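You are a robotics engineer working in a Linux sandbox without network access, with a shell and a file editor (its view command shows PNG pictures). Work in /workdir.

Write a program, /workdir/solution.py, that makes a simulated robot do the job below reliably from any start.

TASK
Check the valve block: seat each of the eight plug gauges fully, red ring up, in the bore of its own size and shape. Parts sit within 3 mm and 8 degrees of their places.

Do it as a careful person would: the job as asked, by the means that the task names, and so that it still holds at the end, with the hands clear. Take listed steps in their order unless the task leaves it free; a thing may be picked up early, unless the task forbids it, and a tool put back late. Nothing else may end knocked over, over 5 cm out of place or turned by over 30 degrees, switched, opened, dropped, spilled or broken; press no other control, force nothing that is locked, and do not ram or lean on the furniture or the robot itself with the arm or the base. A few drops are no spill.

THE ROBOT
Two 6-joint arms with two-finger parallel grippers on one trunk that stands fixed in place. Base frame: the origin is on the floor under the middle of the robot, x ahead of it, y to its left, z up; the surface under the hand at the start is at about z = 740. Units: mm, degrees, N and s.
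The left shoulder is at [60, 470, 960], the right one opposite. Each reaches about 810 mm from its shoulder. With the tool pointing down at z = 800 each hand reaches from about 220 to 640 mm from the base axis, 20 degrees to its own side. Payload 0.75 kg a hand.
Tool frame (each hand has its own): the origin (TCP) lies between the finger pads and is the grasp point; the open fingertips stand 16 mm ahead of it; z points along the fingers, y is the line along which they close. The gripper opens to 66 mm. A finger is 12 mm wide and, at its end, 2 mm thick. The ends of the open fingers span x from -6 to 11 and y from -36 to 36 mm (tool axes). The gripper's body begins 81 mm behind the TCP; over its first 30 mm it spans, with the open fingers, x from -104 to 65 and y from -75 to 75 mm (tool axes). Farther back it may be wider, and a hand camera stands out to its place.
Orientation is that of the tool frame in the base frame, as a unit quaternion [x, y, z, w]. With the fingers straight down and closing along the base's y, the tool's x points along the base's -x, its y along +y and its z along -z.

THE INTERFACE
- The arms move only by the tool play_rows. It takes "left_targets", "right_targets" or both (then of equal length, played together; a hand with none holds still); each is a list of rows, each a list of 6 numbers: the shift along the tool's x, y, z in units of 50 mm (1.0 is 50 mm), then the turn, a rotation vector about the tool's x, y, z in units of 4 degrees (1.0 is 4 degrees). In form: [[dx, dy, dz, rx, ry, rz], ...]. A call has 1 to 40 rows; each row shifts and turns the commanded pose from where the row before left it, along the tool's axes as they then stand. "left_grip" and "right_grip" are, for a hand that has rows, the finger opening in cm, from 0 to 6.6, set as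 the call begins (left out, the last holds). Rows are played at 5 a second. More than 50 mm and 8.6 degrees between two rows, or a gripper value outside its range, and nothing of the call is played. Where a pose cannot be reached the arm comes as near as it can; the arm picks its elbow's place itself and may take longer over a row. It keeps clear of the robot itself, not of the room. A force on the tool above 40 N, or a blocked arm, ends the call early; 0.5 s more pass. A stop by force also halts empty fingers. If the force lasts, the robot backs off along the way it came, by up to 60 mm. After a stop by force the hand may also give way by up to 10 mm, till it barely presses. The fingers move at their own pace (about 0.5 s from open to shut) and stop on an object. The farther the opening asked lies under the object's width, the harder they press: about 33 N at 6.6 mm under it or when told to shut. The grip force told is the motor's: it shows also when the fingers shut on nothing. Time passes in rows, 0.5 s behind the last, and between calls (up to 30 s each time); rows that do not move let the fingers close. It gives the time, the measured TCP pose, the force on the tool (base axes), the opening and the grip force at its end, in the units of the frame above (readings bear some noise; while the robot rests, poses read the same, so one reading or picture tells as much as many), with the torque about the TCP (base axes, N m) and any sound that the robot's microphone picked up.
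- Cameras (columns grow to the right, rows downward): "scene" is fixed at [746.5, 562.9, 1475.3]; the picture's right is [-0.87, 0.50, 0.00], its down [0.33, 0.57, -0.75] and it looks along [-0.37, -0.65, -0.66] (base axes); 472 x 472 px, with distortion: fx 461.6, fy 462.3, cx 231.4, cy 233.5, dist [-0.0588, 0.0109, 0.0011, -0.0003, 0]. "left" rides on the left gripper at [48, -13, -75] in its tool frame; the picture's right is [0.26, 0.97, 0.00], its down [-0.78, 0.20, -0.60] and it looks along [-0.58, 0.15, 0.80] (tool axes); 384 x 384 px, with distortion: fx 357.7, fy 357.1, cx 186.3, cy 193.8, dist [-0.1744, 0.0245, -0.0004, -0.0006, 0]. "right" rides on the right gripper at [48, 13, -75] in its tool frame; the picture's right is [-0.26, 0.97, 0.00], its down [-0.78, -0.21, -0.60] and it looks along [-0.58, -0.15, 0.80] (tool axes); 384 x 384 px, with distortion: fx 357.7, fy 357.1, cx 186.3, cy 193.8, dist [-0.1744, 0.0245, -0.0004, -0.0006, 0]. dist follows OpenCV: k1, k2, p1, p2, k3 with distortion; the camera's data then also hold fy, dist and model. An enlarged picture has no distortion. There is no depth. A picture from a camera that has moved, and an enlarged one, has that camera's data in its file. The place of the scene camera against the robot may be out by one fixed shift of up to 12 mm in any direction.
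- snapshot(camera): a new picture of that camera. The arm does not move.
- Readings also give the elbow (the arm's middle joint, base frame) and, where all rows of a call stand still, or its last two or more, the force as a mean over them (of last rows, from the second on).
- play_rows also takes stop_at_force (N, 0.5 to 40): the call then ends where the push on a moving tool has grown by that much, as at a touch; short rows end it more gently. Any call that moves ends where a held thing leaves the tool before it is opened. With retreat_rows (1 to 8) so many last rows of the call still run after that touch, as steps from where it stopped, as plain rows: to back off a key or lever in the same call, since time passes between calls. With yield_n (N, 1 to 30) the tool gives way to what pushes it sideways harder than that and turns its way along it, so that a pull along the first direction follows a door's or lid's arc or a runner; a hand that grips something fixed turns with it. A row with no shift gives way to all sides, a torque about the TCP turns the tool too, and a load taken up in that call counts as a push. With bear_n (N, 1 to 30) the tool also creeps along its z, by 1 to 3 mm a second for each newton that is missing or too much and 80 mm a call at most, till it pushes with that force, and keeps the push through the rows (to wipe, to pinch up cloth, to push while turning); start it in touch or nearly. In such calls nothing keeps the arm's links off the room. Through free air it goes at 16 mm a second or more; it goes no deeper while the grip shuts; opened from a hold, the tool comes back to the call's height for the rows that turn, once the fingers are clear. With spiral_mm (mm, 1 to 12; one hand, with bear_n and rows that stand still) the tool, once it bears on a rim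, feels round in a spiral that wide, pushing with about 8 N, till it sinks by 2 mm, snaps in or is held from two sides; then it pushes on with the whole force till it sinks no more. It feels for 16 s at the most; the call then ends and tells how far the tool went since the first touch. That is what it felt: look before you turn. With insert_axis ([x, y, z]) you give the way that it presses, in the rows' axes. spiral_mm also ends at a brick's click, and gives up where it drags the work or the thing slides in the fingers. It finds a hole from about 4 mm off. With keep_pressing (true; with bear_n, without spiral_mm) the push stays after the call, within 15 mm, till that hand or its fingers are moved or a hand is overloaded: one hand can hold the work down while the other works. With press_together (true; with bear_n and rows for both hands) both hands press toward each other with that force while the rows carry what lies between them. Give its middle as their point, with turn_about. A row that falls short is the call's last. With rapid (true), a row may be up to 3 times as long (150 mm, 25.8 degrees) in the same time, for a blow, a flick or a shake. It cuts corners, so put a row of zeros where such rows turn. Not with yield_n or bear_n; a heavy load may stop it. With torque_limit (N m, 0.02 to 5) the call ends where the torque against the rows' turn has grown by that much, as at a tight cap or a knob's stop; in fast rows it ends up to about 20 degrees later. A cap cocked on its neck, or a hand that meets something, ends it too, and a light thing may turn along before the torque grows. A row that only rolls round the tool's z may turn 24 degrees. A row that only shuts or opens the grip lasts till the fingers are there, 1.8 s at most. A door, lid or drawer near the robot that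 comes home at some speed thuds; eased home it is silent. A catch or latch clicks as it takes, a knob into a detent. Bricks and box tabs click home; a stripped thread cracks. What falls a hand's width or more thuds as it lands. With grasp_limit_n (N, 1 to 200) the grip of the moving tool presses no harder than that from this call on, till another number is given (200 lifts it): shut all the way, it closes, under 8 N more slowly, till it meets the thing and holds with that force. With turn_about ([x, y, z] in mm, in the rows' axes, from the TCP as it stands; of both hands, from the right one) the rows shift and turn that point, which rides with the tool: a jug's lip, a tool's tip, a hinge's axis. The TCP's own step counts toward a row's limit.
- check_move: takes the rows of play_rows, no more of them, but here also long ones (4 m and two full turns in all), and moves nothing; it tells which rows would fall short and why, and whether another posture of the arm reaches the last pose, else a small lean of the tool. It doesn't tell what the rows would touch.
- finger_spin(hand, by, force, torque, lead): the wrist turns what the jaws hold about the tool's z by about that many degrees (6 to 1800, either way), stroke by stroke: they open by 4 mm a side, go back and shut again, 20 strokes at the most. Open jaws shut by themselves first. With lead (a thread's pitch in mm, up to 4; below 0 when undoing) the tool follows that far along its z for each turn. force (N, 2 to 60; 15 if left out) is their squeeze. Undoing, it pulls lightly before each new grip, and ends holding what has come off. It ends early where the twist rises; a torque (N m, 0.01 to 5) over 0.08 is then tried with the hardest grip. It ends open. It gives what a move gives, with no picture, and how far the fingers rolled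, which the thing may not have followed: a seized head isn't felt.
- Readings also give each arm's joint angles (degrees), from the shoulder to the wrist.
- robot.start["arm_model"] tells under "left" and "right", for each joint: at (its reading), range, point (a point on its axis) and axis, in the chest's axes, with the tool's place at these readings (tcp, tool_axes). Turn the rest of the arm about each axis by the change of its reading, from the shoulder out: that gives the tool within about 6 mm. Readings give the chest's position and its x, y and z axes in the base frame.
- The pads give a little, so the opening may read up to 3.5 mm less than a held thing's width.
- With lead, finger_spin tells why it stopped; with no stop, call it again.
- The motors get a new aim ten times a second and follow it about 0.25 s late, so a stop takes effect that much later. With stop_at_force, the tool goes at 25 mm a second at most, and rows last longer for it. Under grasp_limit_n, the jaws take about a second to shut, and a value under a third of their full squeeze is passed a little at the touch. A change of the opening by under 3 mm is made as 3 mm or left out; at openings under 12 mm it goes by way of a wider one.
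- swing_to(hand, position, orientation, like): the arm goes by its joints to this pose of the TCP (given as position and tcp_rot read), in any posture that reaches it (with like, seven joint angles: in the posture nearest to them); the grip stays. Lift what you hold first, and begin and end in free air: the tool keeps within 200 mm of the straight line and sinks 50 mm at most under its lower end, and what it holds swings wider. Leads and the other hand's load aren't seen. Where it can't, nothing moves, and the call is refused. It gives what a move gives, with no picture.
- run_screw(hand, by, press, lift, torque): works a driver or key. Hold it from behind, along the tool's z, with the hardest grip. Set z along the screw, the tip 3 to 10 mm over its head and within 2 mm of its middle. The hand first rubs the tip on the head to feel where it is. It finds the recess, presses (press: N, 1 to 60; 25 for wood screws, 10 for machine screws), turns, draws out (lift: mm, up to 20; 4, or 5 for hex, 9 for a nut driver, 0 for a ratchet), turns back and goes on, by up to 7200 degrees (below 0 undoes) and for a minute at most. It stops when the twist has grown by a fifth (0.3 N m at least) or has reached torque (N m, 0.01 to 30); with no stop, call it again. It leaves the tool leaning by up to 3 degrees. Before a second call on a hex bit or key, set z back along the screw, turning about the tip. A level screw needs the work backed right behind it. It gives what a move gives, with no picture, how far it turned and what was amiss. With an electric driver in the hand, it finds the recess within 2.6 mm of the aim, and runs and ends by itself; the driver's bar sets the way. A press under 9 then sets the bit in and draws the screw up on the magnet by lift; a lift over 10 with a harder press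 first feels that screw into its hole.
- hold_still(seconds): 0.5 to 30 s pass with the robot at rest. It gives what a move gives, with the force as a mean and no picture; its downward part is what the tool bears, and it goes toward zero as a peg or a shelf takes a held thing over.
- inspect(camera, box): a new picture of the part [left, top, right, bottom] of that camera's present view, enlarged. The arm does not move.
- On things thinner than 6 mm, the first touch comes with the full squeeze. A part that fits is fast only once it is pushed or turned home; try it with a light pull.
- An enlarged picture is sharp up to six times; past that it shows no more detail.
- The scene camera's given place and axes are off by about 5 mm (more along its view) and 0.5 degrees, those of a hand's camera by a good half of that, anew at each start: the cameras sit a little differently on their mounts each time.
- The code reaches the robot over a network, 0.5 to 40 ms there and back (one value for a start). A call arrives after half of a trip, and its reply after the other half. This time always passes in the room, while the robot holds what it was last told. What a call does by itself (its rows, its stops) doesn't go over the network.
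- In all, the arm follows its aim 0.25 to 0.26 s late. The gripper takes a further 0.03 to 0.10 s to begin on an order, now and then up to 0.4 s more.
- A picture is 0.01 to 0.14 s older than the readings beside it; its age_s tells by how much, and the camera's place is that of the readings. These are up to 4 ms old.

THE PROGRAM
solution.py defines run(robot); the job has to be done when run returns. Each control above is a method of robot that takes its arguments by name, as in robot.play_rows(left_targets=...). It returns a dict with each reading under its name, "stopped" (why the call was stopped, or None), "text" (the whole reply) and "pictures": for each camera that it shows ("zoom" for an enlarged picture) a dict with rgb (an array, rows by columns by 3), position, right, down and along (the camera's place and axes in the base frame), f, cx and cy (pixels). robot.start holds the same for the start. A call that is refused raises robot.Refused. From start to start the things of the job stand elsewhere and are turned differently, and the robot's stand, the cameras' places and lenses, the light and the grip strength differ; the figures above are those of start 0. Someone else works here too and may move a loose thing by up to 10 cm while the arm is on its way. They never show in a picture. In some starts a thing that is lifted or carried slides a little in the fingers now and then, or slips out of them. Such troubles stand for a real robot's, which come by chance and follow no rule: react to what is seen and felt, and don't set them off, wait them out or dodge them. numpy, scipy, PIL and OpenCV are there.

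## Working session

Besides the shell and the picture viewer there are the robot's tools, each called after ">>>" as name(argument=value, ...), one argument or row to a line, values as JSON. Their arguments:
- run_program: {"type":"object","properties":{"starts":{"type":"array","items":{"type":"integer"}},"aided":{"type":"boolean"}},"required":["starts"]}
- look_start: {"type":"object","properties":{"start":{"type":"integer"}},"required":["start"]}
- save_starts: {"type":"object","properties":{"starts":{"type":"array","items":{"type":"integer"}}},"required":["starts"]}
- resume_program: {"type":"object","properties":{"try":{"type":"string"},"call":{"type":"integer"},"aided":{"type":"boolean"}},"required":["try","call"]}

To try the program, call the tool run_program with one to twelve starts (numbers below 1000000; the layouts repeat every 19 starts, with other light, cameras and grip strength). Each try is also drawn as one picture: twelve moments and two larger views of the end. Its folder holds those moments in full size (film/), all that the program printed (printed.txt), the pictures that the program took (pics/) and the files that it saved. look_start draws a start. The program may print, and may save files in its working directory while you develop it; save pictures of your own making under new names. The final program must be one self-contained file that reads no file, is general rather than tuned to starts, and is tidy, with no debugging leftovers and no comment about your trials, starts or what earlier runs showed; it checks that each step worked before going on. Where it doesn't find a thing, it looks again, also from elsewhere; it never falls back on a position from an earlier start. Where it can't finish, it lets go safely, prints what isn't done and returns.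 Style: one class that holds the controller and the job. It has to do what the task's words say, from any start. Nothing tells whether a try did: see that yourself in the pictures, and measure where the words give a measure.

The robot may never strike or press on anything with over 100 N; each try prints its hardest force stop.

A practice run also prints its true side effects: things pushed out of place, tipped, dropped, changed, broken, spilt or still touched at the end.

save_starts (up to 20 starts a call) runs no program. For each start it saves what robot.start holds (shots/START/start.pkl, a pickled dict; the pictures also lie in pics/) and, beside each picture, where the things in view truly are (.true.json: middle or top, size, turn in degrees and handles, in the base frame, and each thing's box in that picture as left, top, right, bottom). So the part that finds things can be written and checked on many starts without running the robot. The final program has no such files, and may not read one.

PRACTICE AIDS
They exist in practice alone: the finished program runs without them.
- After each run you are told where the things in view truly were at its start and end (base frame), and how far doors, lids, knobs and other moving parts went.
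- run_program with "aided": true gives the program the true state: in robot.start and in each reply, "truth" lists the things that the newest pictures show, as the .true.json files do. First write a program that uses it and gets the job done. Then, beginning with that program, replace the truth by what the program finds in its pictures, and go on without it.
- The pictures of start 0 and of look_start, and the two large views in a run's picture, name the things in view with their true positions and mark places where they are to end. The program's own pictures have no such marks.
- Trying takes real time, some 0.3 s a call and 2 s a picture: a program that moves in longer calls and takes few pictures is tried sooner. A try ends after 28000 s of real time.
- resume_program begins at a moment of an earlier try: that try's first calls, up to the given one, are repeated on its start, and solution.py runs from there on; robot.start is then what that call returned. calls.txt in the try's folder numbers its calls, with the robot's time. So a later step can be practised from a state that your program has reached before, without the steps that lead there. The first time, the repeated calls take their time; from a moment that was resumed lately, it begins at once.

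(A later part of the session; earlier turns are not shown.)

View /workdir/tmp/sc_a.png

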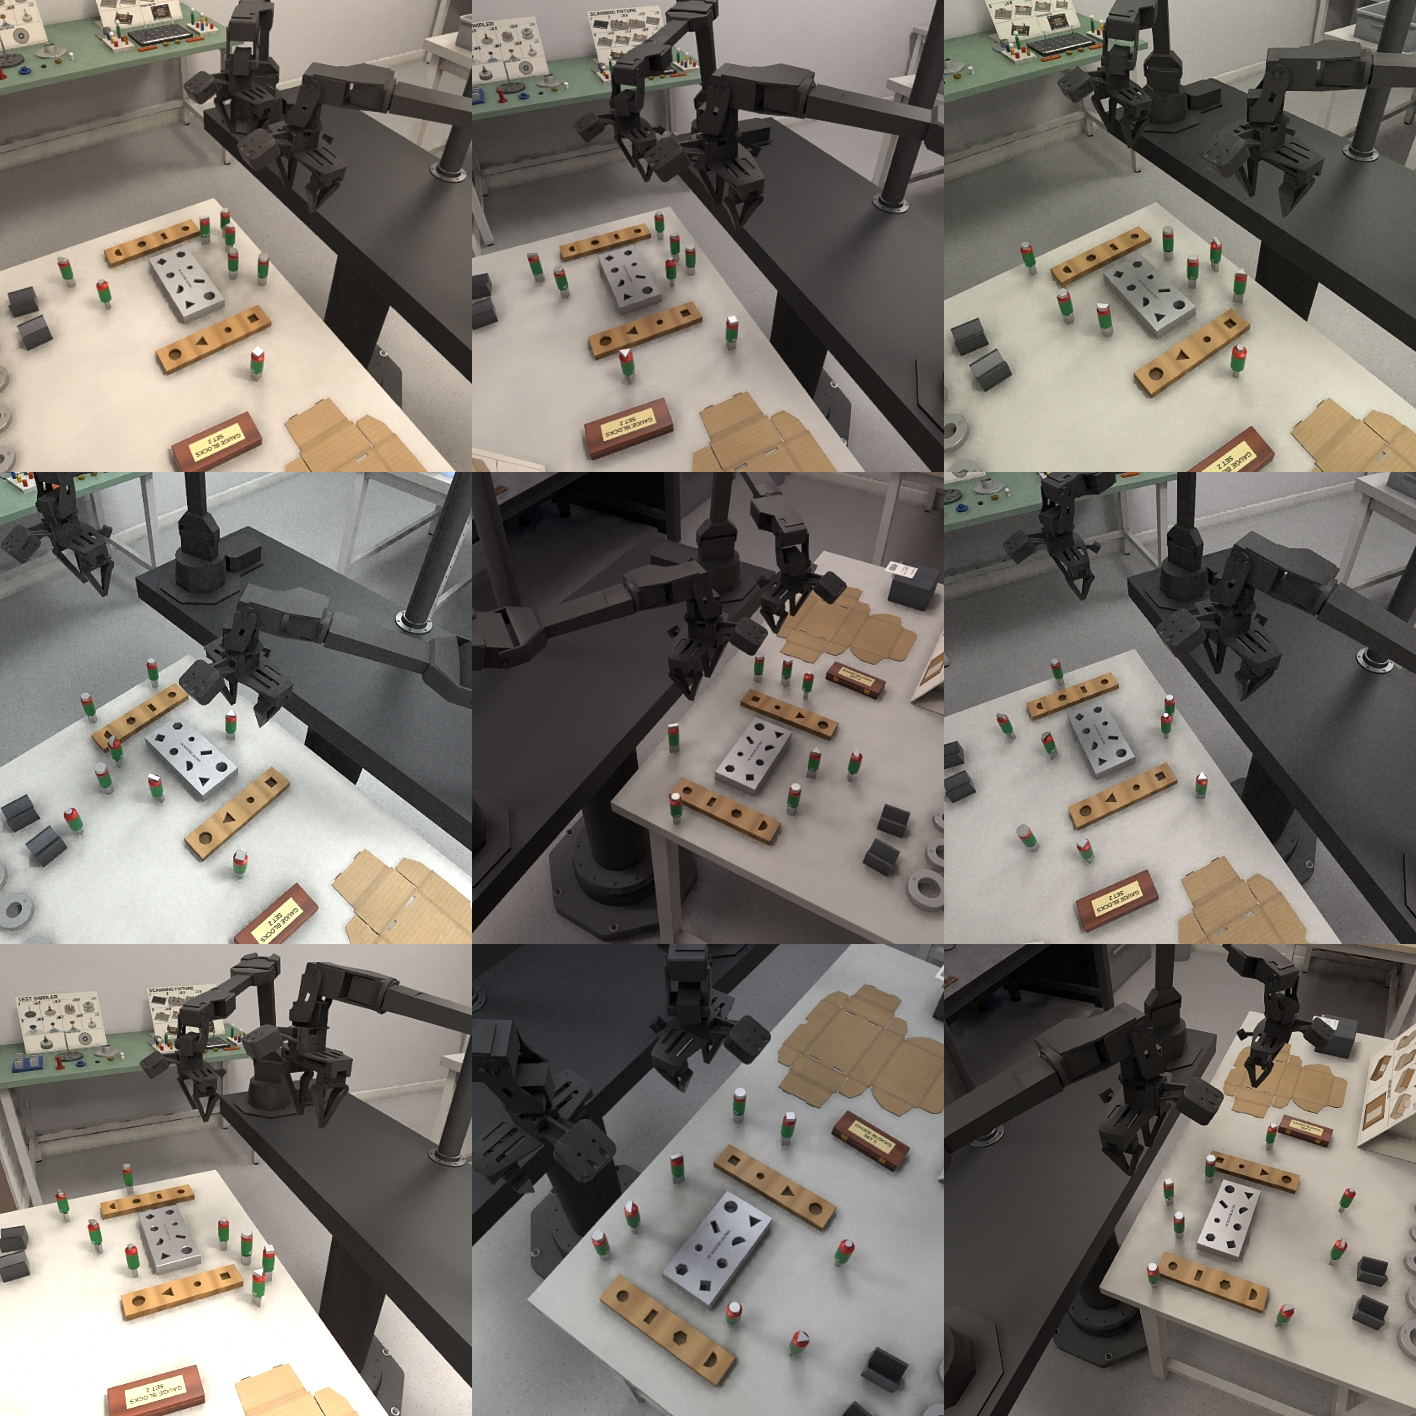

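View /workdir/tmp/sc_b.png

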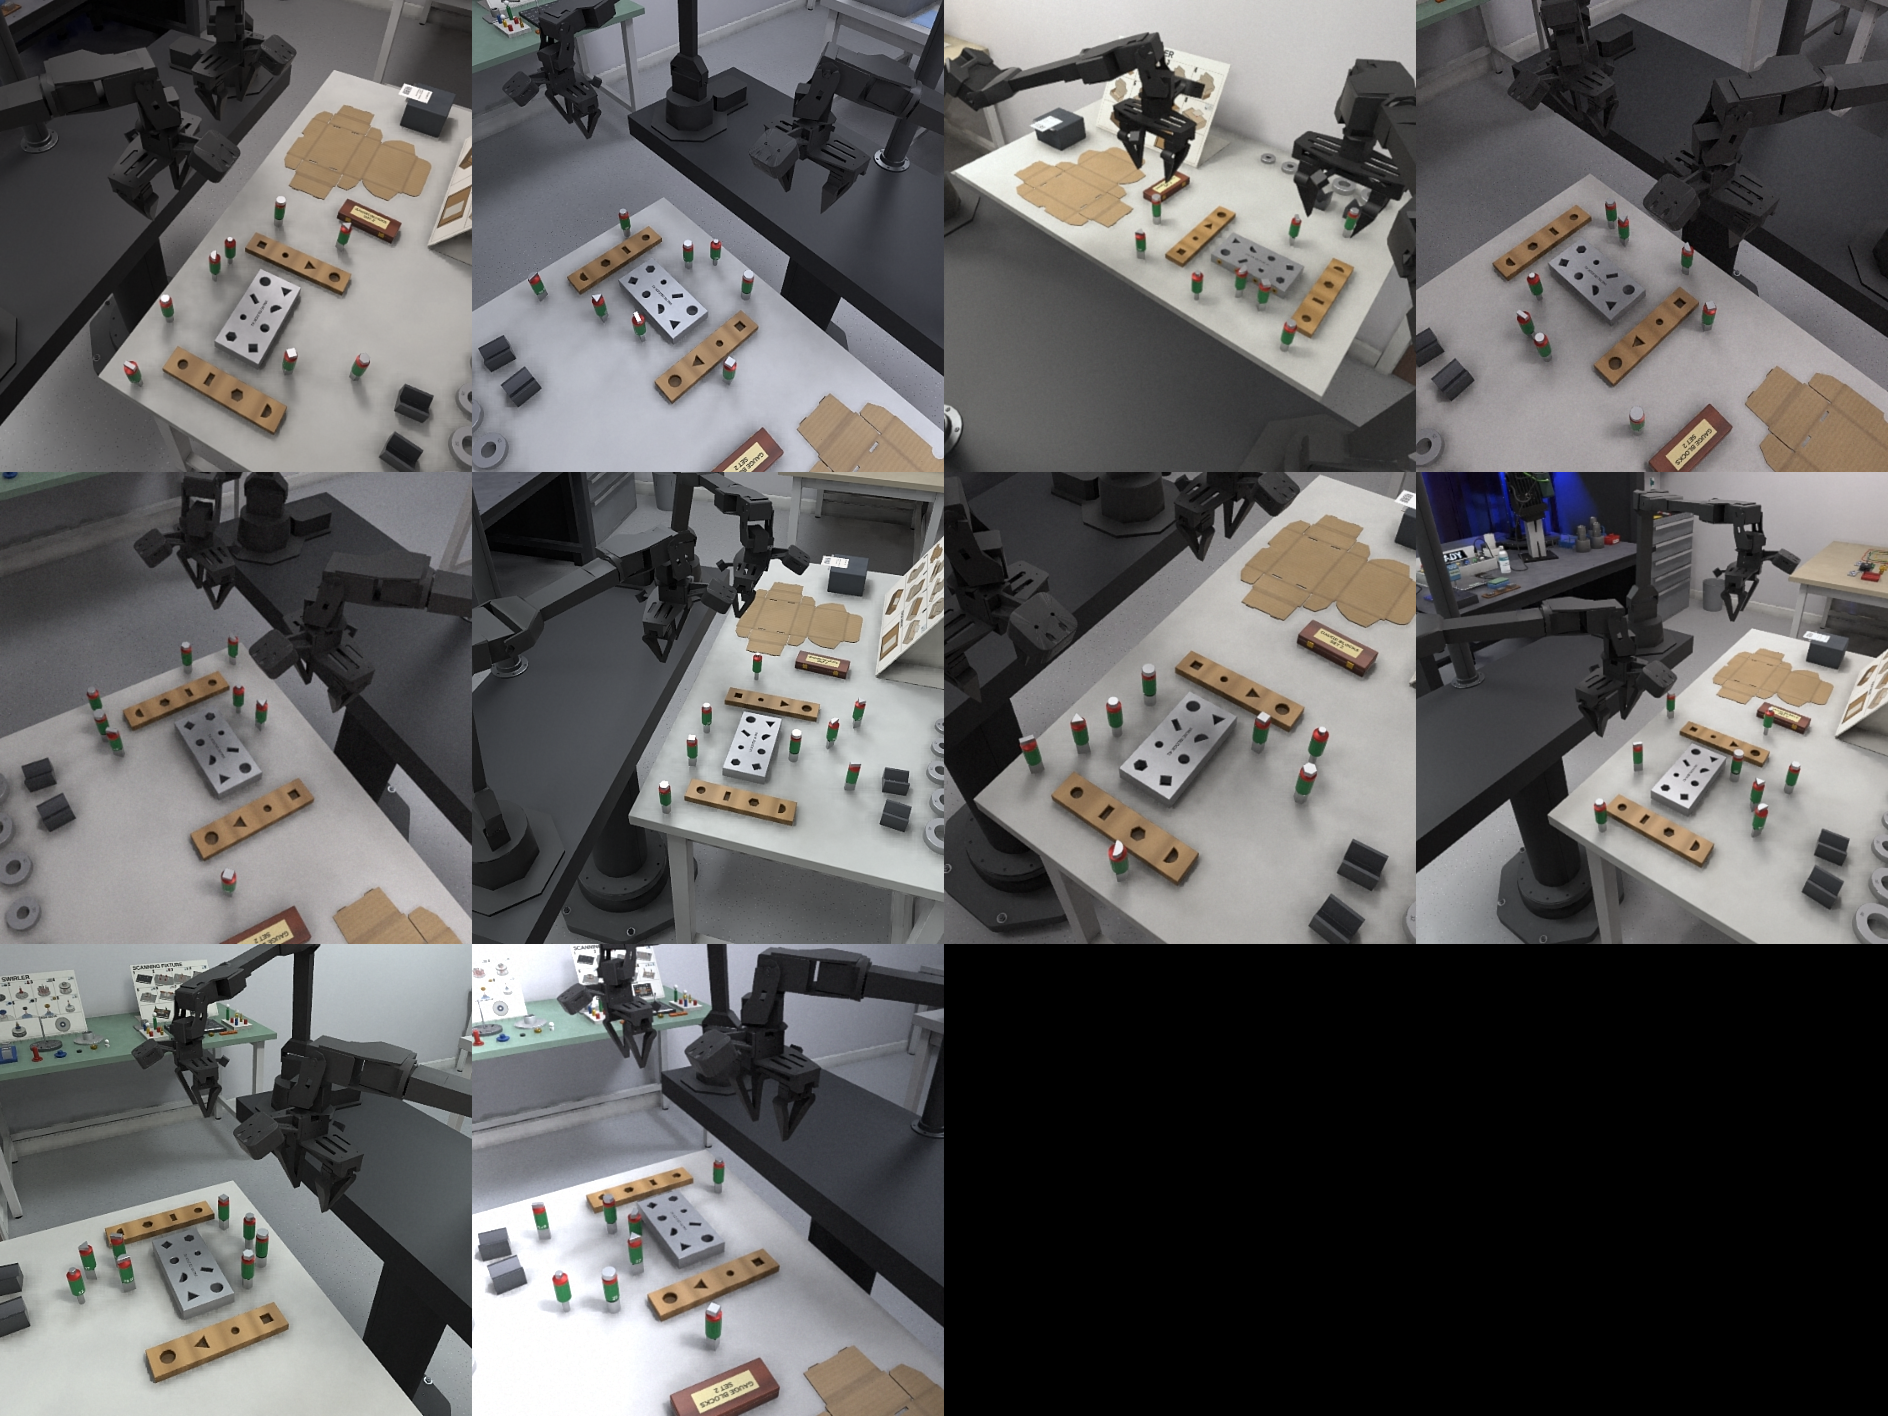

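```bash
cd /workdir; cat > solution.py <<'E'
import numpy as np, pickle, time
from scipy.spatial.transform import Rotation as Rot
def proj(p,X):
    d=np.array(X)-p['position']; z=d@p['along']
    return p['cx']+p['f']*(d@p['right'])/z, p['cy']+p['f']*(d@p['down'])/z
def run(robot):
    s=robot.start
    log=[s]
    print([k for k in s])
    sc=s['pictures']['scene']
    for t in s['truth'] if isinstance(s['truth'],list) else s['truth']['things']:
        print(t)
    for X,h in [((498,-62,760),50),((481,199,781),25),((662,-86,781),25),((713,-187,781),25),((370,-120,781),40)]:
        u,v=proj(sc,X)
        t0=time.time()
        r=robot.inspect(camera='scene',box=[int(u-h),int(v-h),int(u+h),int(v+h)]); log.append(r)
        print(time.time()-t0, r['text'], {k:{a:(b if a!='rgb' else b.shape) for a,b in p.items()} for k,p in r['pictures'].items()})
    t0=time.time()
    r=robot.play_rows(left_targets=[[0,1,0,0,0,0]]*4); log.append(r)
    print(time.time()-t0,r['text'],list(r['pictures']))
    r=robot.play_rows(right_targets=[[-1,0.3,0.3,0,0,0]]*5); log.append(r)
    print(r['text'],list(r['pictures']))
    r=robot.snapshot(camera='right'); log.append(r)
    print(r['text'],list(r['pictures']))
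    r=robot.inspect(camera='right',box=[96,0,288,192]); log.append(r)
    print(r['text'],{k:{a:(b if a!='rgb' else b.shape) for a,b in p.items()} for k,p in r['pictures'].items()})
    r=robot.check_move(right_targets=[[-1,0,0,0,0,0]]*8); print(r)
    r=robot.hold_still(seconds=1); print(r)
    pickle.dump(log,open('log.pkl','wb'))
E
```

```text
(no output)
```

>>> run_program(
  starts=[0],
  aided=true,
)

```text
start 0: the program crashed; ended at 2 s after 7 calls; force stops 0; side effects: none; picture: runs/002_start0/film.png
truly, at the start (base frame, mm): square plug gauge middle [481.0, 199.0, 781.0], turned 107.0 degrees; small round plug gauge middle [662.0, -86.0, 781.0], turned -6.0 degrees; triangle plug gauge middle [362.0, -108.0, 781.0], turned -114.0 degrees; large round plug gauge middle [350.0, 11.0, 781.0], turned 89.0 degrees; medium round plug gauge middle [346.0, -159.0, 781.0], turned 128.0 degrees; flat plug gauge middle [398.0, -161.0, 781.0], turned 172.0 degrees; hexagon plug gauge middle [396.0, -34.0, 781.0], turned -2.0 degrees; half round plug gauge middle [713.0, -187.0, 781.0], turned -45.0 degrees; gauge holder middle [508.0, 93.0, 748.0], turned -90.0 degrees; valve block middle [498.0, -62.0, 753.0], turned -90.0 degrees; gauge holder middle [508.0, -217.0, 748.0], turned -90.0 degrees; brown mailer right inner wall middle [440.0, 320.0, 741.0], turned to 0.0 degrees (shut 90.0, open 0.0); brown mailer right wall top middle [440.0, 347.0, 741.0], turned to 0.0 degrees (shut 90.0, open 0.0); brown mailer right front ear middle [364.0, 380.0, 741.0], turned to -0.0 degrees (shut 90.0, open 0.0); brown mailer right outer wall middle [440.0, 375.0, 741.0], turned to -0.0 degrees (shut 90.0, open 0.0); gauge block case middle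 [603.0, 278.0, 752.0], turned -4.0 degrees
truly, at the end (base frame, mm): square plug gauge middle [481.0, 199.0, 781.0], turned 107.0 degrees; small round plug gauge middle [662.0, -86.0, 781.0], turned -6.0 degrees; triangle plug gauge middle [362.0, -108.0, 781.0], turned -114.0 degrees; large round plug gauge middle [350.0, 11.0, 781.0], turned 89.0 degrees; medium round plug gauge middle [346.0, -159.0, 781.0], turned 128.0 degrees; flat plug gauge middle [398.0, -161.0, 781.0], turned 172.0 degrees; hexagon plug gauge middle [396.0, -34.0, 781.0], turned -2.0 degrees; half round plug gauge middle [713.0, -187.0, 781.0], turned -45.0 degrees; brown mailer right front ear middle [364.0, 380.0, 741.0], turned to -0.0 degrees (shut 90.0, open 0.0); brown mailer right inner wall middle [440.0, 320.0, 741.0], turned to 0.0 degrees (shut 90.0, open 0.0); brown mailer right wall top middle [440.0, 347.0, 741.0], turned to 0.0 degrees (shut 90.0, open 0.0); brown mailer right outer wall middle [440.0, 375.0, 741.0], turned to -0.0 degrees (shut 90.0, open 0.0); valve block middle [498.0, -62.0, 753.0], turned -90.0 degrees; brown mailer right back ear middle [516.0, 380.0, 741.0], turned to 0.0 degrees (shut 90.0, open 0.0); gauge holder middle [508.0, -217.0, 748.0], turned -90.0 degrees; brown mailer front wall middle [363.0, 488.0, 741.0], turned to 0.0 degrees (shut 90.0, open 0.0)
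truly, parts that move: brown mailer right inner wall turns from 90 (shut) to 0 (open) degrees: 0 at the start, 0 to 0 on the way, 0 at the end; brown mailer right wall top turns from 90 (shut) to 0 (open) degrees: 0 at the start, 0 to 0 on the way, 0 at the end; brown mailer right front ear turns from 90 (shut) to 0 (open) degrees: -0 at the start, -0 to -0 on the way, -0 at the end; brown mailer right outer wall turns from 90 (shut) to 0 (open) degrees: -0 at the start, -0 to -0 on the way, -0 at the end; brown mailer right back ear turns from 90 (shut) to 0 (open) degrees: 0 at the start, 0 to 0 on the way, 0 at the end; brown mailer front wall turns from 90 (shut) to 0 (open) degrees: 0 at the start, 0 to 0 on the way, 0 at the end
 , -0.6507, -0.6614]), 'f': 4306.0, 'cx': -33.0, 'cy': -975.8, 'age_s': 0.126, 'rgb': (472, 472, 3)}}
0.24422717094421387 9.28 times; it has an f, cx and cy of its own {'zoom': {'position': array([ 746.5,  562.9, 1475.3]), 'right': array([-0.8675,  0.4974,  0.    ]), 'down': array([ 0.329 ,  0.5738, -0.75  ]), 'along': array([-0.373 , -0.6507, -0.6614]), 'f': 4284.4, 'cx': 1415.9, 'cy': -327.7, 'age_s': 0.099, 'rgb': (472, 472, 3)}}
0.24218225479125977 9.20 times; it has an f, cx and cy of its own {'zoom': {'position': array([ 746.5,  562.9, 1475.3]), 'right': array([-0.8675,  0.4974,  0.    ]), 'down': array([ 0.329 ,  0.5738, -0.75  ]), 'along': array([-0.373 , -0.6507, -0.6614]), 'f': 4249.0, 'cx': 1780.3, 'cy': -111.2, 'age_s': 0.129, 'rgb': (472, 472, 3)}}
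0.2766687870025635 5.89 times; it has an f, cx and cy of its own {'zoom': {'position': array([ 746.5,  562.9, 1475.3]), 'right': array([-0.8675,  0.4974,  0.    ]), 'down': array([ 0.329 ,  0.5738, -0.75  ]), 'along': array([-0.373 , -0.6507, -0.6614]), 'f': 2720.3, 'cx': 273.6, 'cy': 227.1, 'age_s': 0.102, 'rgb': (472, 472, 3)}}
0.305955171585083 t: 1.5
left_position: [344.5, 289.6, 1024.2]
left_tcp_rot: [0.0, 1.0, 0.006, -0.007]
left_force: [5.0, -4.6, 2.4]
left_wrist_torque: [-0.01, 0.1, 0.13]
left_finger_gap: 66.0
left_gripper_force: 0.0
left_joint angles: [32.5, -3.2, 0.0, 100.6, -0.1, 83.6, 32.4]
left_elbow: [96.0, 447.0, 1263.0]
right_position: [326.2, -134.3, 1028.8]
right_tcp_rot: [-0.003, 1.0, -0.007, -0.007]
right_force: [1.0, 2.4, 1.6]
right_wrist_torque: [-0.14, 0.01, -0.05]
right_finger_gap: 66.0
right_gripper_force: 0.0
right_joint angles: [51.5, 14.4, 0.0, 76.9, 0.1, 89.8, 51.2]
right_elbow: [142.1, -366.1, 1235.9]
left joints allow a turn about the tool's z of: [200.0, -140.0]
chest position: [0.1, -0.1, 960.0]
chest axes: [[1.0, 0.0, 0.0], [0.0, 1.0, 0.0], [0.0, 0.0, 1.0]] []
Traceback (most recent call last):
  File "solution.py", line 21, in run
    r=robot.play_rows(right_targets=[[-1,0.3,0.3,0,0,0]]*5); log.append(r)
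Refused: row 1 steps farther than a row can; nothing moved
```

```bash
cd /workdir; ls -R runs/002_start0 | head -50; cat runs/002_start0/printed.txt | head -30 | cut -c1-600; cat runs/002_start0/calls.txt; python3 -c "
import cv2,glob,numpy as np
f=sorted(glob.glob('runs/002_start0/pics/*zoom*.png')); print(f)
im=[cv2.imread(x) for x in f]
im.append(np.zeros_like(im[0]))
cv2.imwrite('tmp/z.png',np.vstack([np.hstack(im[:3]),np.hstack(im[3:6])]))"
```

```text
runs/002_start0:
calls.txt
film
film.png
pics
printed.txt
solution.py

runs/002_start0/film:
00_0s.png
01_0s.png
02_0s.png
03_0s.png
04_0s.png
05_0s.png
06_2s.png
07_2s.png
08_2s.png
09_2s.png
10_2s.png
11_2s.png

runs/002_start0/pics:
000_left.json
000_left.png
000_right.json
000_right.png
000_scene.json
000_scene.png
001_zoom.json
001_zoom.png
002_zoom.json
002_zoom.png
003_zoom.json
003_zoom.png
004_zoom.json
004_zoom.png
005_zoom.json
005_zoom.png
['stopped', 'text', 't', 'left_position', 'left_tcp_rot', 'left_force', 'left_wrist_torque', 'left_finger_gap', 'left_gripper_force', 'left_joint angles', 'left_elbow', 'right_position', 'right_tcp_rot', 'right_force', 'right_wrist_torque', 'right_finger_gap', 'right_gripper_force', 'right_joint angles', 'right_elbow', 'chest position', 'chest axes', 'truth', 'pictures', 'arm_model']
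{'name': 'square plug gauge', 'centre': [481.0, 199.0, 781.0], 'size': [23.0, 23.0, 82.0], 'yaw': 107.0, 'tilt': 0, 'foot_top_z': [740.0, 822.0]}
{'name': 'small round plug gauge', 'centre': [662.0, -86.0, 781.0], 'size': [23.0, 23.0, 82.0], 'yaw': -6.0, 'tilt': 0, 'foot_top_z': [740.0, 822.0]}
{'name': 'triangle plug gauge', 'centre': [362.0, -108.0, 781.0], 'size': [23.0, 23.0, 82.0], 'yaw': -114.0, 'tilt': 0, 'foot_top_z': [740.0, 822.0]}
{'name': 'large round plug gauge', 'centre': [350.0, 11.0, 781.0], 'size': [23.0, 23.0, 82.0], 'yaw': 89.0, 'tilt': 0, 'foot_top_z': [740.0, 822.0]}
{'name': 'medium round plug gauge', 'centre': [346.0, -159.0, 781.0], 'size': [23.0, 23.0, 82.0], 'yaw': 128.0, 'tilt': 0, 'foot_top_z': [740.0, 822.0]}
{'name': 'flat plug gauge', 'centre': [398.0, -161.0, 781.0], 'size': [23.0, 23.0, 82.0], 'yaw': 172.0, 'tilt': 0, 'foot_top_z': [740.0, 822.0]}
{'name': 'hexagon plug gauge', 'centre': [396.0, -34.0, 781.0], 'size': [23.0, 23.0, 82.0], 'yaw': -2.0, 'tilt': 0, 'foot_top_z': [740.0, 822.0]}
{'name': 'half round plug gauge', 'centre': [713.0, -187.0, 781.0], 'size': [23.0, 23.0, 82.0], 'yaw': -45.0, 'tilt': 0, 'foot_top_z': [740.0, 822.0]}
{'name': 'gauge holder', 'centre': [508.0, 93.0, 748.0], 'size': [50.0, 224.0, 16.0], 'yaw': -90.0, 'tilt': 0, 'foot_top_z': [740.0, 756.0]}
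{'name': 'valve block', 'centre': [498.0, -62.0, 753.0], 'size': [184.0, 92.0, 26.0], 'yaw': -90.0, 'tilt': 0, 'foot_top_z': [740.0, 766.0]}
{'name': 'gauge holder', 'centre': [508.0, -217.0, 748.0], 'size': [50.0, 224.0, 16.0], 'yaw': -90.0, 'tilt': 0, 'foot_top_z': [740.0, 756.0]}
{'name': 'brown mailer right inner wall', 'centre': [440.0, 320.0, 741.0], 'handles': [[440.0, 304.0, 741.0]], 'moves': 'turns', 'axis': [-1.0, 0.0, 0.0], 'pivot': [440.0, 344.0, 741.0], 'now': 0.0, 'shut_open': [90.0, 0.0]}
{'name': 'brown mailer right wall top', 'centre': [440.0, 347.0, 741.0], 'moves': 'turns', 'axis': [-1.0, 0.0, 0.0], 'pivot': [440.0, 351.0, 741.0], 'now': 0.0, 'shut_open': [90.0, 0.0]}
{'name': 'brown mailer right front ear', 'centre': [364.0, 380.0, 741.0], 'handles': [[368.0, 363.0, 741.0]], 'moves': 'turns', 'axis': [-1.0, 0.0, 0.0], 'pivot': [362.0, 403.0, 741.0], 'now': -0.0, 'shut_open': [90.0, 0.0]}
{'name': 'brown mailer right outer wall', 'centre': [440.0, 375.0, 741.0], 'moves': 'turns', 'axis': [-1.0, 0.0, 0.0], 'pivot': [440.0, 400.0, 741.0], 'now': -0.0, 'shut_open': [90.0, 0.0]}
{'name': 'gauge block case', 'centre': [603.0, 278.0, 752.0], 'size': [135.0, 52.0, 24.0], 'yaw': -4.0, 'tilt': 0, 'foot_top_z': [740.0, 764.0]}
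0.4024801254272461 4.70 times; it has an f, cx and cy of its own {'zoom': {'position': array([ 746.5,  562.9, 1475.3]), 'right': array([-0.8675,  0.4974,  0.    ]), 'down': array([ 0.329 ,  0.5738, -0.75  ]), 'along': array([-0.373 , -0.6507, -0.6614]), 'f': 2171.2, 'cx': 450.4, 'cy': 21.4, 'age_s': 0.119, 'rgb': (472, 472, 3)}}
0.27576637268066406 9.33 times; it has an f, cx and cy of its own {'zoom': {'position': array([ 746.5,  562.9, 1475.3]), 'right': array([-0.8675,  0.4974,  0.    ]), 'down': array([ 0.329 ,  0.5738, -0.75  ]), 'along': array([-0.373 , -0.6507, -0.6614]), 'f': 4306.0, 'cx': -33.0, 'cy': -975.8, 'age_s': 0.126, 'rgb': (472, 472, 3)}}
0.24422717094421387 9.28 times; it has an f, cx and cy of its own {'zoom': {'position': array([ 746.5,  562.9, 1475.3]), 'right': array([-0.8675,  0.4974,  0.    ]), 'down': array([ 0.329 ,  0.5738, -0.75  ]), 'along': array([-0.373 , -0.6507, -0.6614]), 'f': 4284.4, 'cx': 1415.9, 'cy': -327.7, 'age_s': 0.099, 'rgb': (472, 472, 3)}}
0.24218225479125977 9.20 times; it has an f, cx and cy of its own {'zoom': {'position': array([ 746.5,  562.9, 1475.3]), 'right': array([-0.8675,  0.4974,  0.    ]), 'down': array([ 0.329 ,  0.5738, -0.75  ]), 'along': array([-0.373 , -0.6507, -0.6614]), 'f': 4249.0, 'cx': 1780.3, 'cy': -111.2, 'age_s': 0.129, 'rgb': (472, 472, 3)}}
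0.2766687870025635 5.89 times; it has an f, cx and cy of its own {'zoom': {'position': array([ 746.5,  562.9, 1475.3]), 'right': array([-0.8675,  0.4974,  0.    ]), 'down': array([ 0.329 ,  0.5738, -0.75  ]), 'along': array([-0.373 , -0.6507, -0.6614]), 'f': 2720.3, 'cx': 273.6, 'cy': 227.1, 'age_s': 0.102, 'rgb': (472, 472, 3)}}
0.305955171585083 t: 1.5
left_position: [344.5, 289.6, 1024.2]
left_tcp_rot: [0.0, 1.0, 0.006, -0.007]
left_force: [5.0, -4.6, 2.4]
left_wrist_torque: [-0.01, 0.1, 0.13]
left_finger_gap: 66.0
left_gripper_force: 0.0
left_joint angles: [32.5, -3.2, 0.0, 100.6, -0.1, 83.6, 32.4]
1 0.0 s inspect
2 0.1 s inspect
3 0.1 s inspect
4 0.1 s inspect
5 0.2 s inspect
6 1.5 s play_rows
['runs/002_start0/pics/001_zoom.png', 'runs/002_start0/pics/002_zoom.png', 'runs/002_start0/pics/003_zoom.png', 'runs/002_start0/pics/004_zoom.png', 'runs/002_start0/pics/005_zoom.png']
```

View /workdir/tmp/z.png

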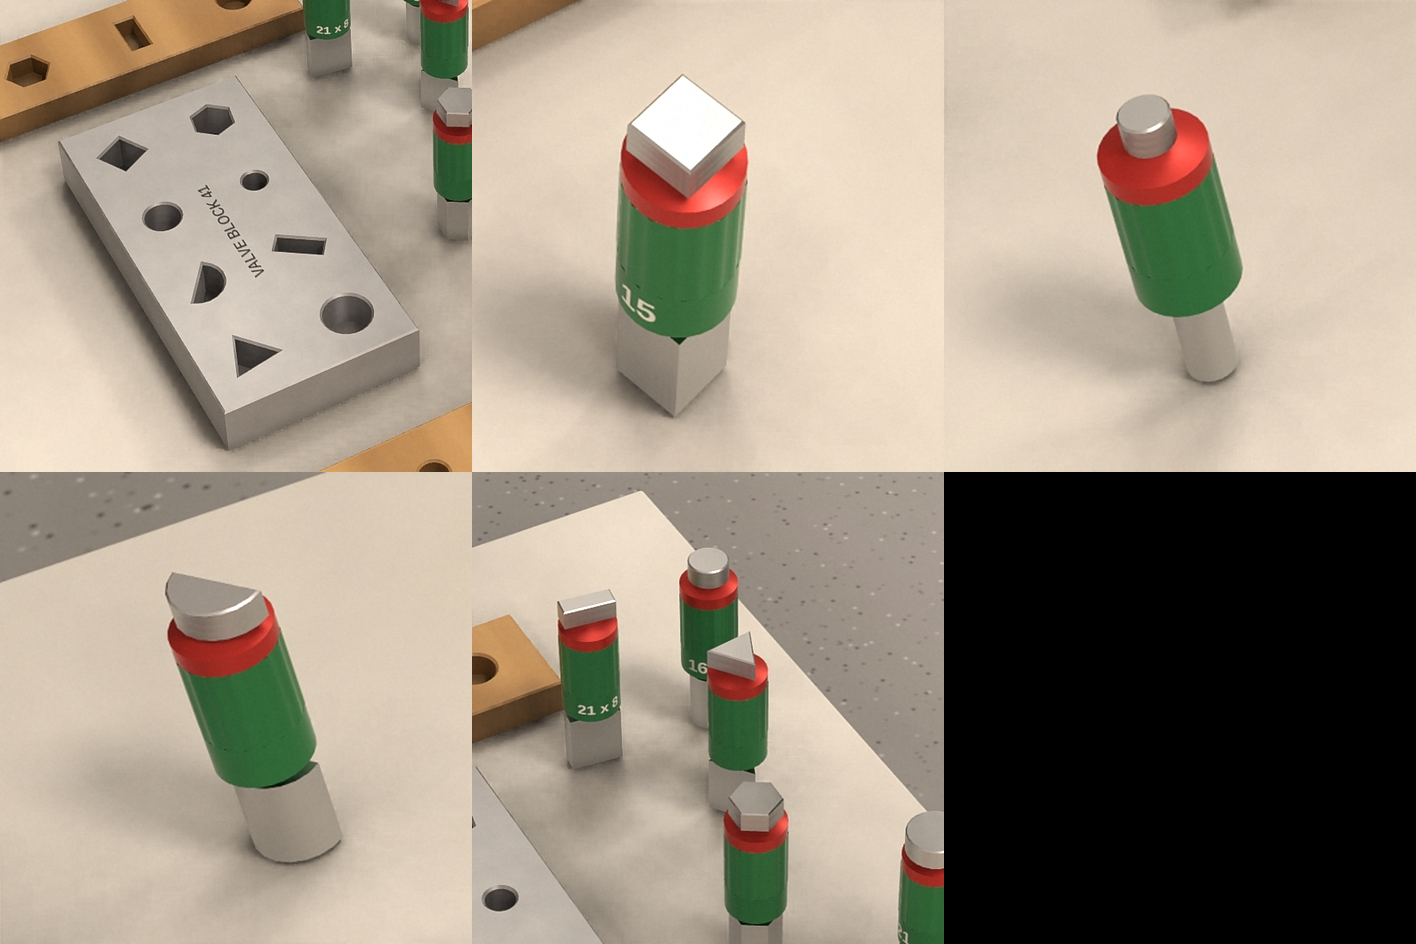

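>>> look_start(
  start=7,
)

```text
t: 0.0
left_position: [350.8, 33.5, 952.5]
left_tcp_rot: [0.004, 1.0, 0.011, -0.007]
left_force: [0.1, -0.3, 0.1]
left_wrist_torque: [0.04, 0.01, 0.01]
left_finger_gap: 65.9
left_gripper_force: 0.0
left_joint angles: [56.3, 37.5, 0.0, 54.4, 0.0, 89.6, 55.9]
left_elbow: [187.0, 279.1, 1162.0]
right_position: [337.2, -246.6, 1024.5]
right_tcp_rot: [-0.003, 1.0, -0.006, -0.007]
right_force: [-0.6, -1.5, -0.2]
right_wrist_torque: [0.01, -0.01, 0.0]
right_finger_gap: 65.9
right_gripper_force: 0.1
right_joint angles: [38.9, 0.4, 0.0, 96.3, 0.0, 84.4, 38.6]
right_elbow: [108.0, -431.2, 1260.1]
chest position: [-0.0, -0.0, 959.9]
chest axes: [[1.0, 0.0, 0.0], [0.0, 1.0, 0.0], [0.0, 0.0, 1.0]]
pictures: runs/003_start7/pics/000_scene.png, runs/003_start7/pics/000_right.png, runs/003_start7/pics/000_left.png
```

View /workdir/runs/002_start0/film.png

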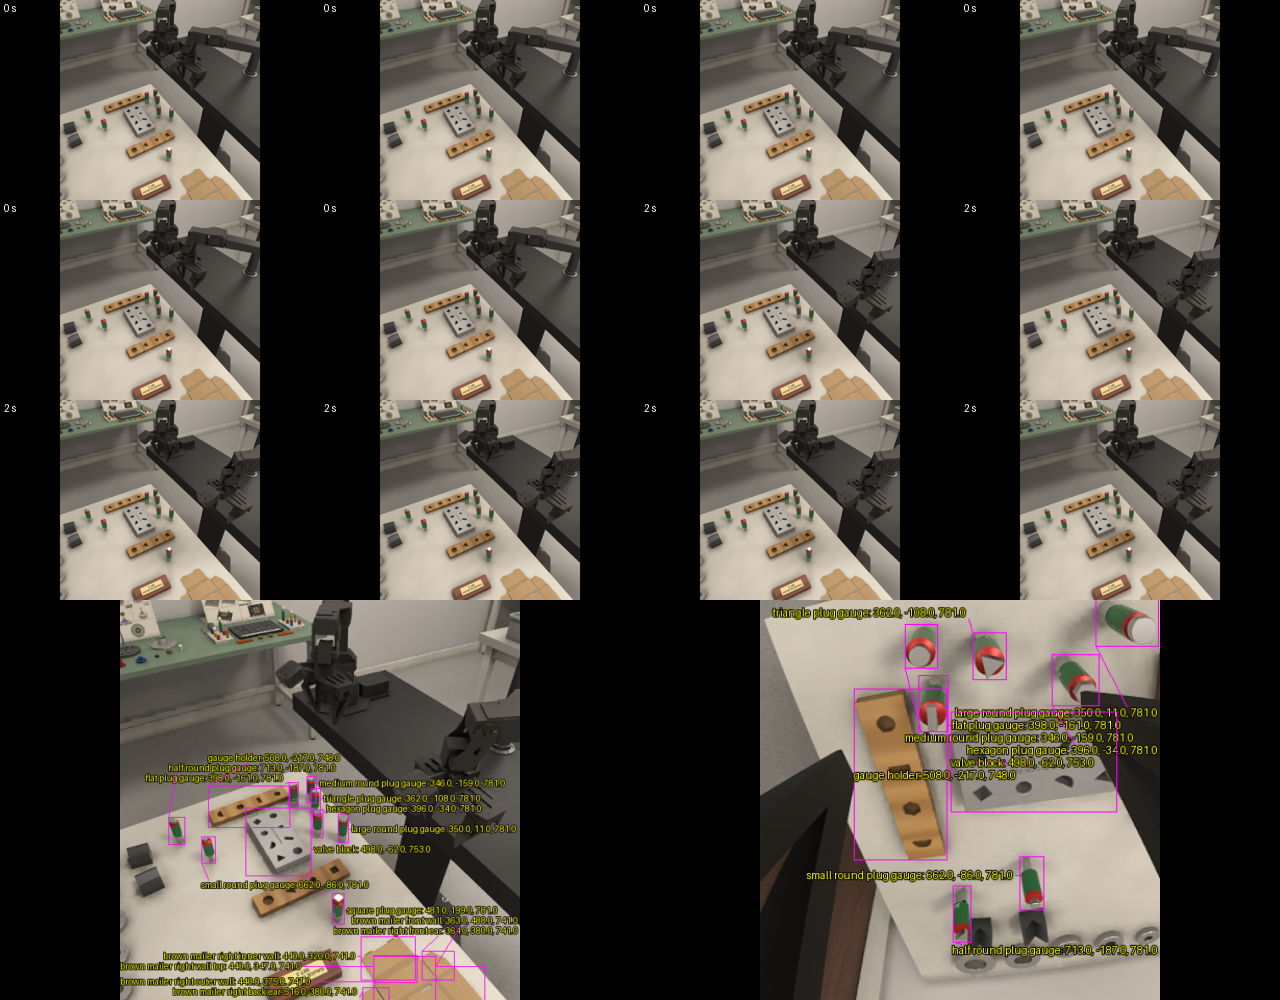

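```bash
cd /workdir; cat > solution.py <<'E'
import numpy as np, pickle, time
from scipy.spatial.transform import Rotation as Rot
np.set_printoptions(precision=2,suppress=True,linewidth=200)
def down(yaw):
    return Rot.from_euler('z',yaw,degrees=True).as_matrix()@np.diag([-1.,1,-1])
class R:
    def __init__(s,robot):
        s.robot=robot; s.last=robot.start; s.log=[('start',robot.start)]
        s.cmd={h:s.pose(h) for h in('left','right')}
    def pose(s,h):
        return np.array(s.last[h+'_position']),Rot.from_quat(s.last[h+'_tcp_rot']).as_matrix()
    def go(s,h,p,Rm,step=40,tag='',**kw):
        p0,R0=s.cmd[h]; p=np.array(p,float)
        rv=Rot.from_matrix(R0.T@Rm).as_rotvec()
        n=int(max(1,np.ceil(np.linalg.norm(p-p0)/step),np.ceil(np.degrees(np.linalg.norm(rv))/8)))
        rows=[];Rc=R0
        for i in range(n):
            rows.append(list(Rc.T@(p-p0)/n/50)+list(np.degrees(rv)/n/4)); Rc=Rc@Rot.from_rotvec(rv/n).as_matrix()
        r=s.robot.play_rows(**{h+'_targets':rows},**kw); s.last=r; s.cmd[h]=(p,Rm)
        q,Q=s.pose(h)
        print(tag,h,'t',r['t'],'cmd',p,'err',q-p,'rot',np.degrees(Rot.from_matrix(Q@Rm.T).as_rotvec()),'F',r[h+'_force'],'J',r[h+'_joint angles'],r['stopped'])
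        s.log.append((tag,r))
    def pic(s,h,tag,box=None):
        r=s.robot.snapshot(camera=h) if box is None else s.robot.inspect(camera=h,box=box)
        print(tag,r['text'][:100].replace('\n',' '),[(k,p['f'],p['cx'],p['cy'],p['rgb'].shape) for k,p in r['pictures'].items()])
        s.log.append((tag,r))
def run(robot):
    c=R(robot)
    p,Q=c.cmd['left']; c.go('left',p+[0,250,0],Q)
    h='right'
    P=np.array([500,-62,900.])
    c.go(h,P,down(0))
    for i in range(3): c.go(h,P,down(0),tag='zero')
    c.pic(h,'a'); c.pic(h,'b',[0,0,384,384])
    for ax in range(3):
        for d in [1,2,3,4,5,6,4,2,0,-2,-4,-6,0]:
            e=np.zeros(3);e[ax]=d
            c.go(h,P+e,down(0),tag='ax%d'%ax)
    for yaw in [0,30,60,90,-30,-60,-90,0]:
        c.go(h,[500,-62,860],down(yaw)); c.pic(h,'yaw%d'%yaw)
    c.go(h,[500,-62,860],down(0),right_grip=2.3); c.pic(h,'g23')
    c.go(h,[500,-62,860],down(0),right_grip=0); c.pic(h,'g0')
    print(robot.check_move(right_targets=[[-1,0,0,0,0,0]]*8))
    print(robot.hold_still(seconds=1))
    pickle.dump(c.log,open('log.pkl','wb'))
E
```

```text
(no output)
```

>>> run_program(
  starts=[0],
)

```text
start 0: the program ran to its end; ended at 53 s after 68 calls; force stops 0; side effects: none; picture: runs/004_start0/film.png
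truly, at the start (base frame, mm): square plug gauge middle [481.0, 199.0, 781.0], turned 107.0 degrees; small round plug gauge middle [662.0, -86.0, 781.0], turned -6.0 degrees; triangle plug gauge middle [362.0, -108.0, 781.0], turned -114.0 degrees; large round plug gauge middle [350.0, 11.0, 781.0], turned 89.0 degrees; medium round plug gauge middle [346.0, -159.0, 781.0], turned 128.0 degrees; flat plug gauge middle [398.0, -161.0, 781.0], turned 172.0 degrees; hexagon plug gauge middle [396.0, -34.0, 781.0], turned -2.0 degrees; half round plug gauge middle [713.0, -187.0, 781.0], turned -45.0 degrees; gauge holder middle [508.0, 93.0, 748.0], turned -90.0 degrees; valve block middle [498.0, -62.0, 753.0], turned -90.0 degrees; gauge holder middle [508.0, -217.0, 748.0], turned -90.0 degrees; brown mailer right inner wall middle [440.0, 320.0, 741.0], turned to 0.0 degrees (shut 90.0, open 0.0); brown mailer right wall top middle [440.0, 347.0, 741.0], turned to 0.0 degrees (shut 90.0, open 0.0); brown mailer right front ear middle [364.0, 380.0, 741.0], turned to -0.0 degrees (shut 90.0, open 0.0); brown mailer right outer wall middle [440.0, 375.0, 741.0], turned to -0.0 degrees (shut 90.0, open 0.0); gauge block case middle [603.0, 278.0, 752.0], turned -4.0 degrees
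truly, at the end (base frame, mm): square plug gauge middle [481.0, 199.0, 781.0], turned 107.0 degrees; small round plug gauge middle [662.0, -86.0, 781.0], turned -6.0 degrees; triangle plug gauge middle [362.0, -108.0, 781.0], turned -114.0 degrees; large round plug gauge middle [350.0, 11.0, 781.0], turned 89.0 degrees; medium round plug gauge middle [346.0, -159.0, 781.0], turned 128.0 degrees; flat plug gauge middle [398.0, -161.0, 781.0], turned 172.0 degrees; hexagon plug gauge middle [396.0, -34.0, 781.0], turned -2.0 degrees; half round plug gauge middle [713.0, -187.0, 781.0], turned -45.0 degrees; valve block middle [498.0, -62.0, 753.0], turned -90.0 degrees; gauge holder middle [508.0, -217.0, 748.0], turned -90.0 degrees; gauge holder middle [508.0, 93.0, 748.0], turned -90.0 degrees; brown mailer right front ear middle [364.0, 380.0, 741.0], turned to -0.0 degrees (shut 90.0, open 0.0); brown mailer right wall top middle [440.0, 347.0, 741.0], turned to 0.0 degrees (shut 90.0, open 0.0); brown mailer right inner wall middle [440.0, 320.0, 741.0], turned to 0.0 degrees (shut 90.0, open 0.0); brown mailer right outer wall middle [440.0, 375.0, 741.0], turned to -0.0 degrees (shut 90.0, open 0.0); brown mailer front wall middle [363.0, 488.0, 741.0], turned to 0.0 degrees (shut 90.0, open 0.0)
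truly, parts that move: brown mailer right inner wall turns from 90 (shut) to 0 (open) degrees: 0 at the start, 0 to 0 on the way, 0 at the end; brown mailer right wall top turns from 90 (shut) to 0 (open) degrees: 0 at the start, 0 to 0 on the way, 0 at the end; brown mailer right front ear turns from 90 (shut) to 0 (open) degrees: -0 at the start, -0 to -0 on the way, -0 at the end; brown mailer right outer wall turns from 90 (shut) to 0 (open) degrees: -0 at the start, -0 to -0 on the way, -0 at the end; brown mailer front wall turns from 90 (shut) to 0 (open) degrees: 0 at the start, 0 to 0 on the way, 0 at the end; brown mailer right back ear turns from 90 (shut) to 0 (open) degrees: 0 at the start, 0 to 0 on the way, 0 at the end
3, 193.8, (384, 384, 3))]
 right t 50.8 cmd [500. -62. 860.] err [-18.3  -8.9   5.9] rot [-0.34  0.69 -0.46] F [-2.9, -2.1, -0.8] J [43.3, 56.7, 0.0, 35.1, 0.3, 89.0, 43.7] None
g23 taken [('right', 357.7, 186.3, 193.8, (384, 384, 3))]
 right t 51.7 cmd [500. -62. 860.] err [-18.   -8.6   5.9] rot [-0.23  0.57 -0.23] F [2.2, 1.7, 0.5] J [43.3, 56.6, 0.0, 35.2, 0.3, 88.8, 43.4] None
g0 taken [('right', 357.7, 186.3, 193.8, (384, 384, 3))]
{'stopped': None, 'text': 'right hand would fall short: row 1, 2, 3, 4, 5, 6, 7, 8 (row 1: the arm is stretched; short by 33.0 mm and 0.0 degrees; no clear posture reaches the last pose from here)', 'right hand would fall short': 'row 1, 2, 3, 4, 5, 6, 7, 8 (row 1: the arm is stretched; short by 33.0 mm and 0.0 degrees; no clear posture reaches the last pose from here)', 'pictures': {}}
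{'stopped': None, 'text': 't: 53.3\nleft_position: [342.5, 341.1, 1019.8]\nleft_tcp_rot: [0.001, 1.0, 0.004, -0.006]\nleft_force: [1.0, -0.1, -0.5]\nleft_mean force: [1.24, -0.83, -0.05]\nleft_wrist_torque: [-0.03, 0.01, 0.01]\nleft_finger_gap: 66.0\nleft_gripper_force: 0.0\nleft_joint angles: [24.6, -8.0, 0.0, 106.8, -0.1, 82.1, 24.4]\nleft_elbow: [75.9, 463.0, 1264.9]\nright_position: [482.0, -70.6, 865.9]\nright_tcp_rot: [0.002, 1.0, -0.002, -0.005]\nright_force: [1.3, 2.1, 0.5]\nright_mean force: [2.43, 2.3, 0.24]\nright_wrist_torque: [-0.09, 0.01, -0.08]\nright_finger_gap: 0.0\nright_gripper_force: 25.6\nright_joint angles: [43.3, 56.6, 0.0, 35.2, 0.3, 88.8, 43.4]\nright_elbow: [266.1, -276.0, 1074.8]\nchest position: [0.1, -0.1, 960.0]\nchest axes: [[1.0, 0.0, 0.0], [0.0, 1.0, 0.0], [0.0, 0.0, 1.0]]', 't': 53.3, 'left_position': [342.5, 341.1, 1019.8], 'left_tcp_rot': [0.001, 1.0, 0.004, -0.006], 'left_force': [1.0, -0.1, -0.5], 'left_mean force': [1.24, -0.83, -0.05], 'left_wrist_torque': [-0.03, 0.01, 0.01], 'left_finger_gap': 66.0, 'left_gripper_force': 0.0, 'left_joint angles': [24.6, -8.0, 0.0, 106.8, -0.1, 82.1, 24.4], 'left_elbow': [75.9, 463.0, 1264.9], 'right_position': [482.0, -70.6, 865.9], 'right_tcp_rot': [0.002, 1.0, -0.002, -0.005], 'right_force': [1.3, 2.1, 0.5], 'right_mean force': [2.43, 2.3, 0.24], 'right_wrist_torque': [-0.09, 0.01, -0.08], 'right_finger_gap': 0.0, 'right_gripper_force': 25.6, 'right_joint angles': [43.3, 56.6, 0.0, 35.2, 0.3, 88.8, 43.4], 'right_elbow': [266.1, -276.0, 1074.8], 'chest position': [0.1, -0.1, 960.0], 'chest axes': [[1.0, 0.0, 0.0], [0.0, 1.0, 0.0], [0.0, 0.0, 1.0]], 'pictures': {}}
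```

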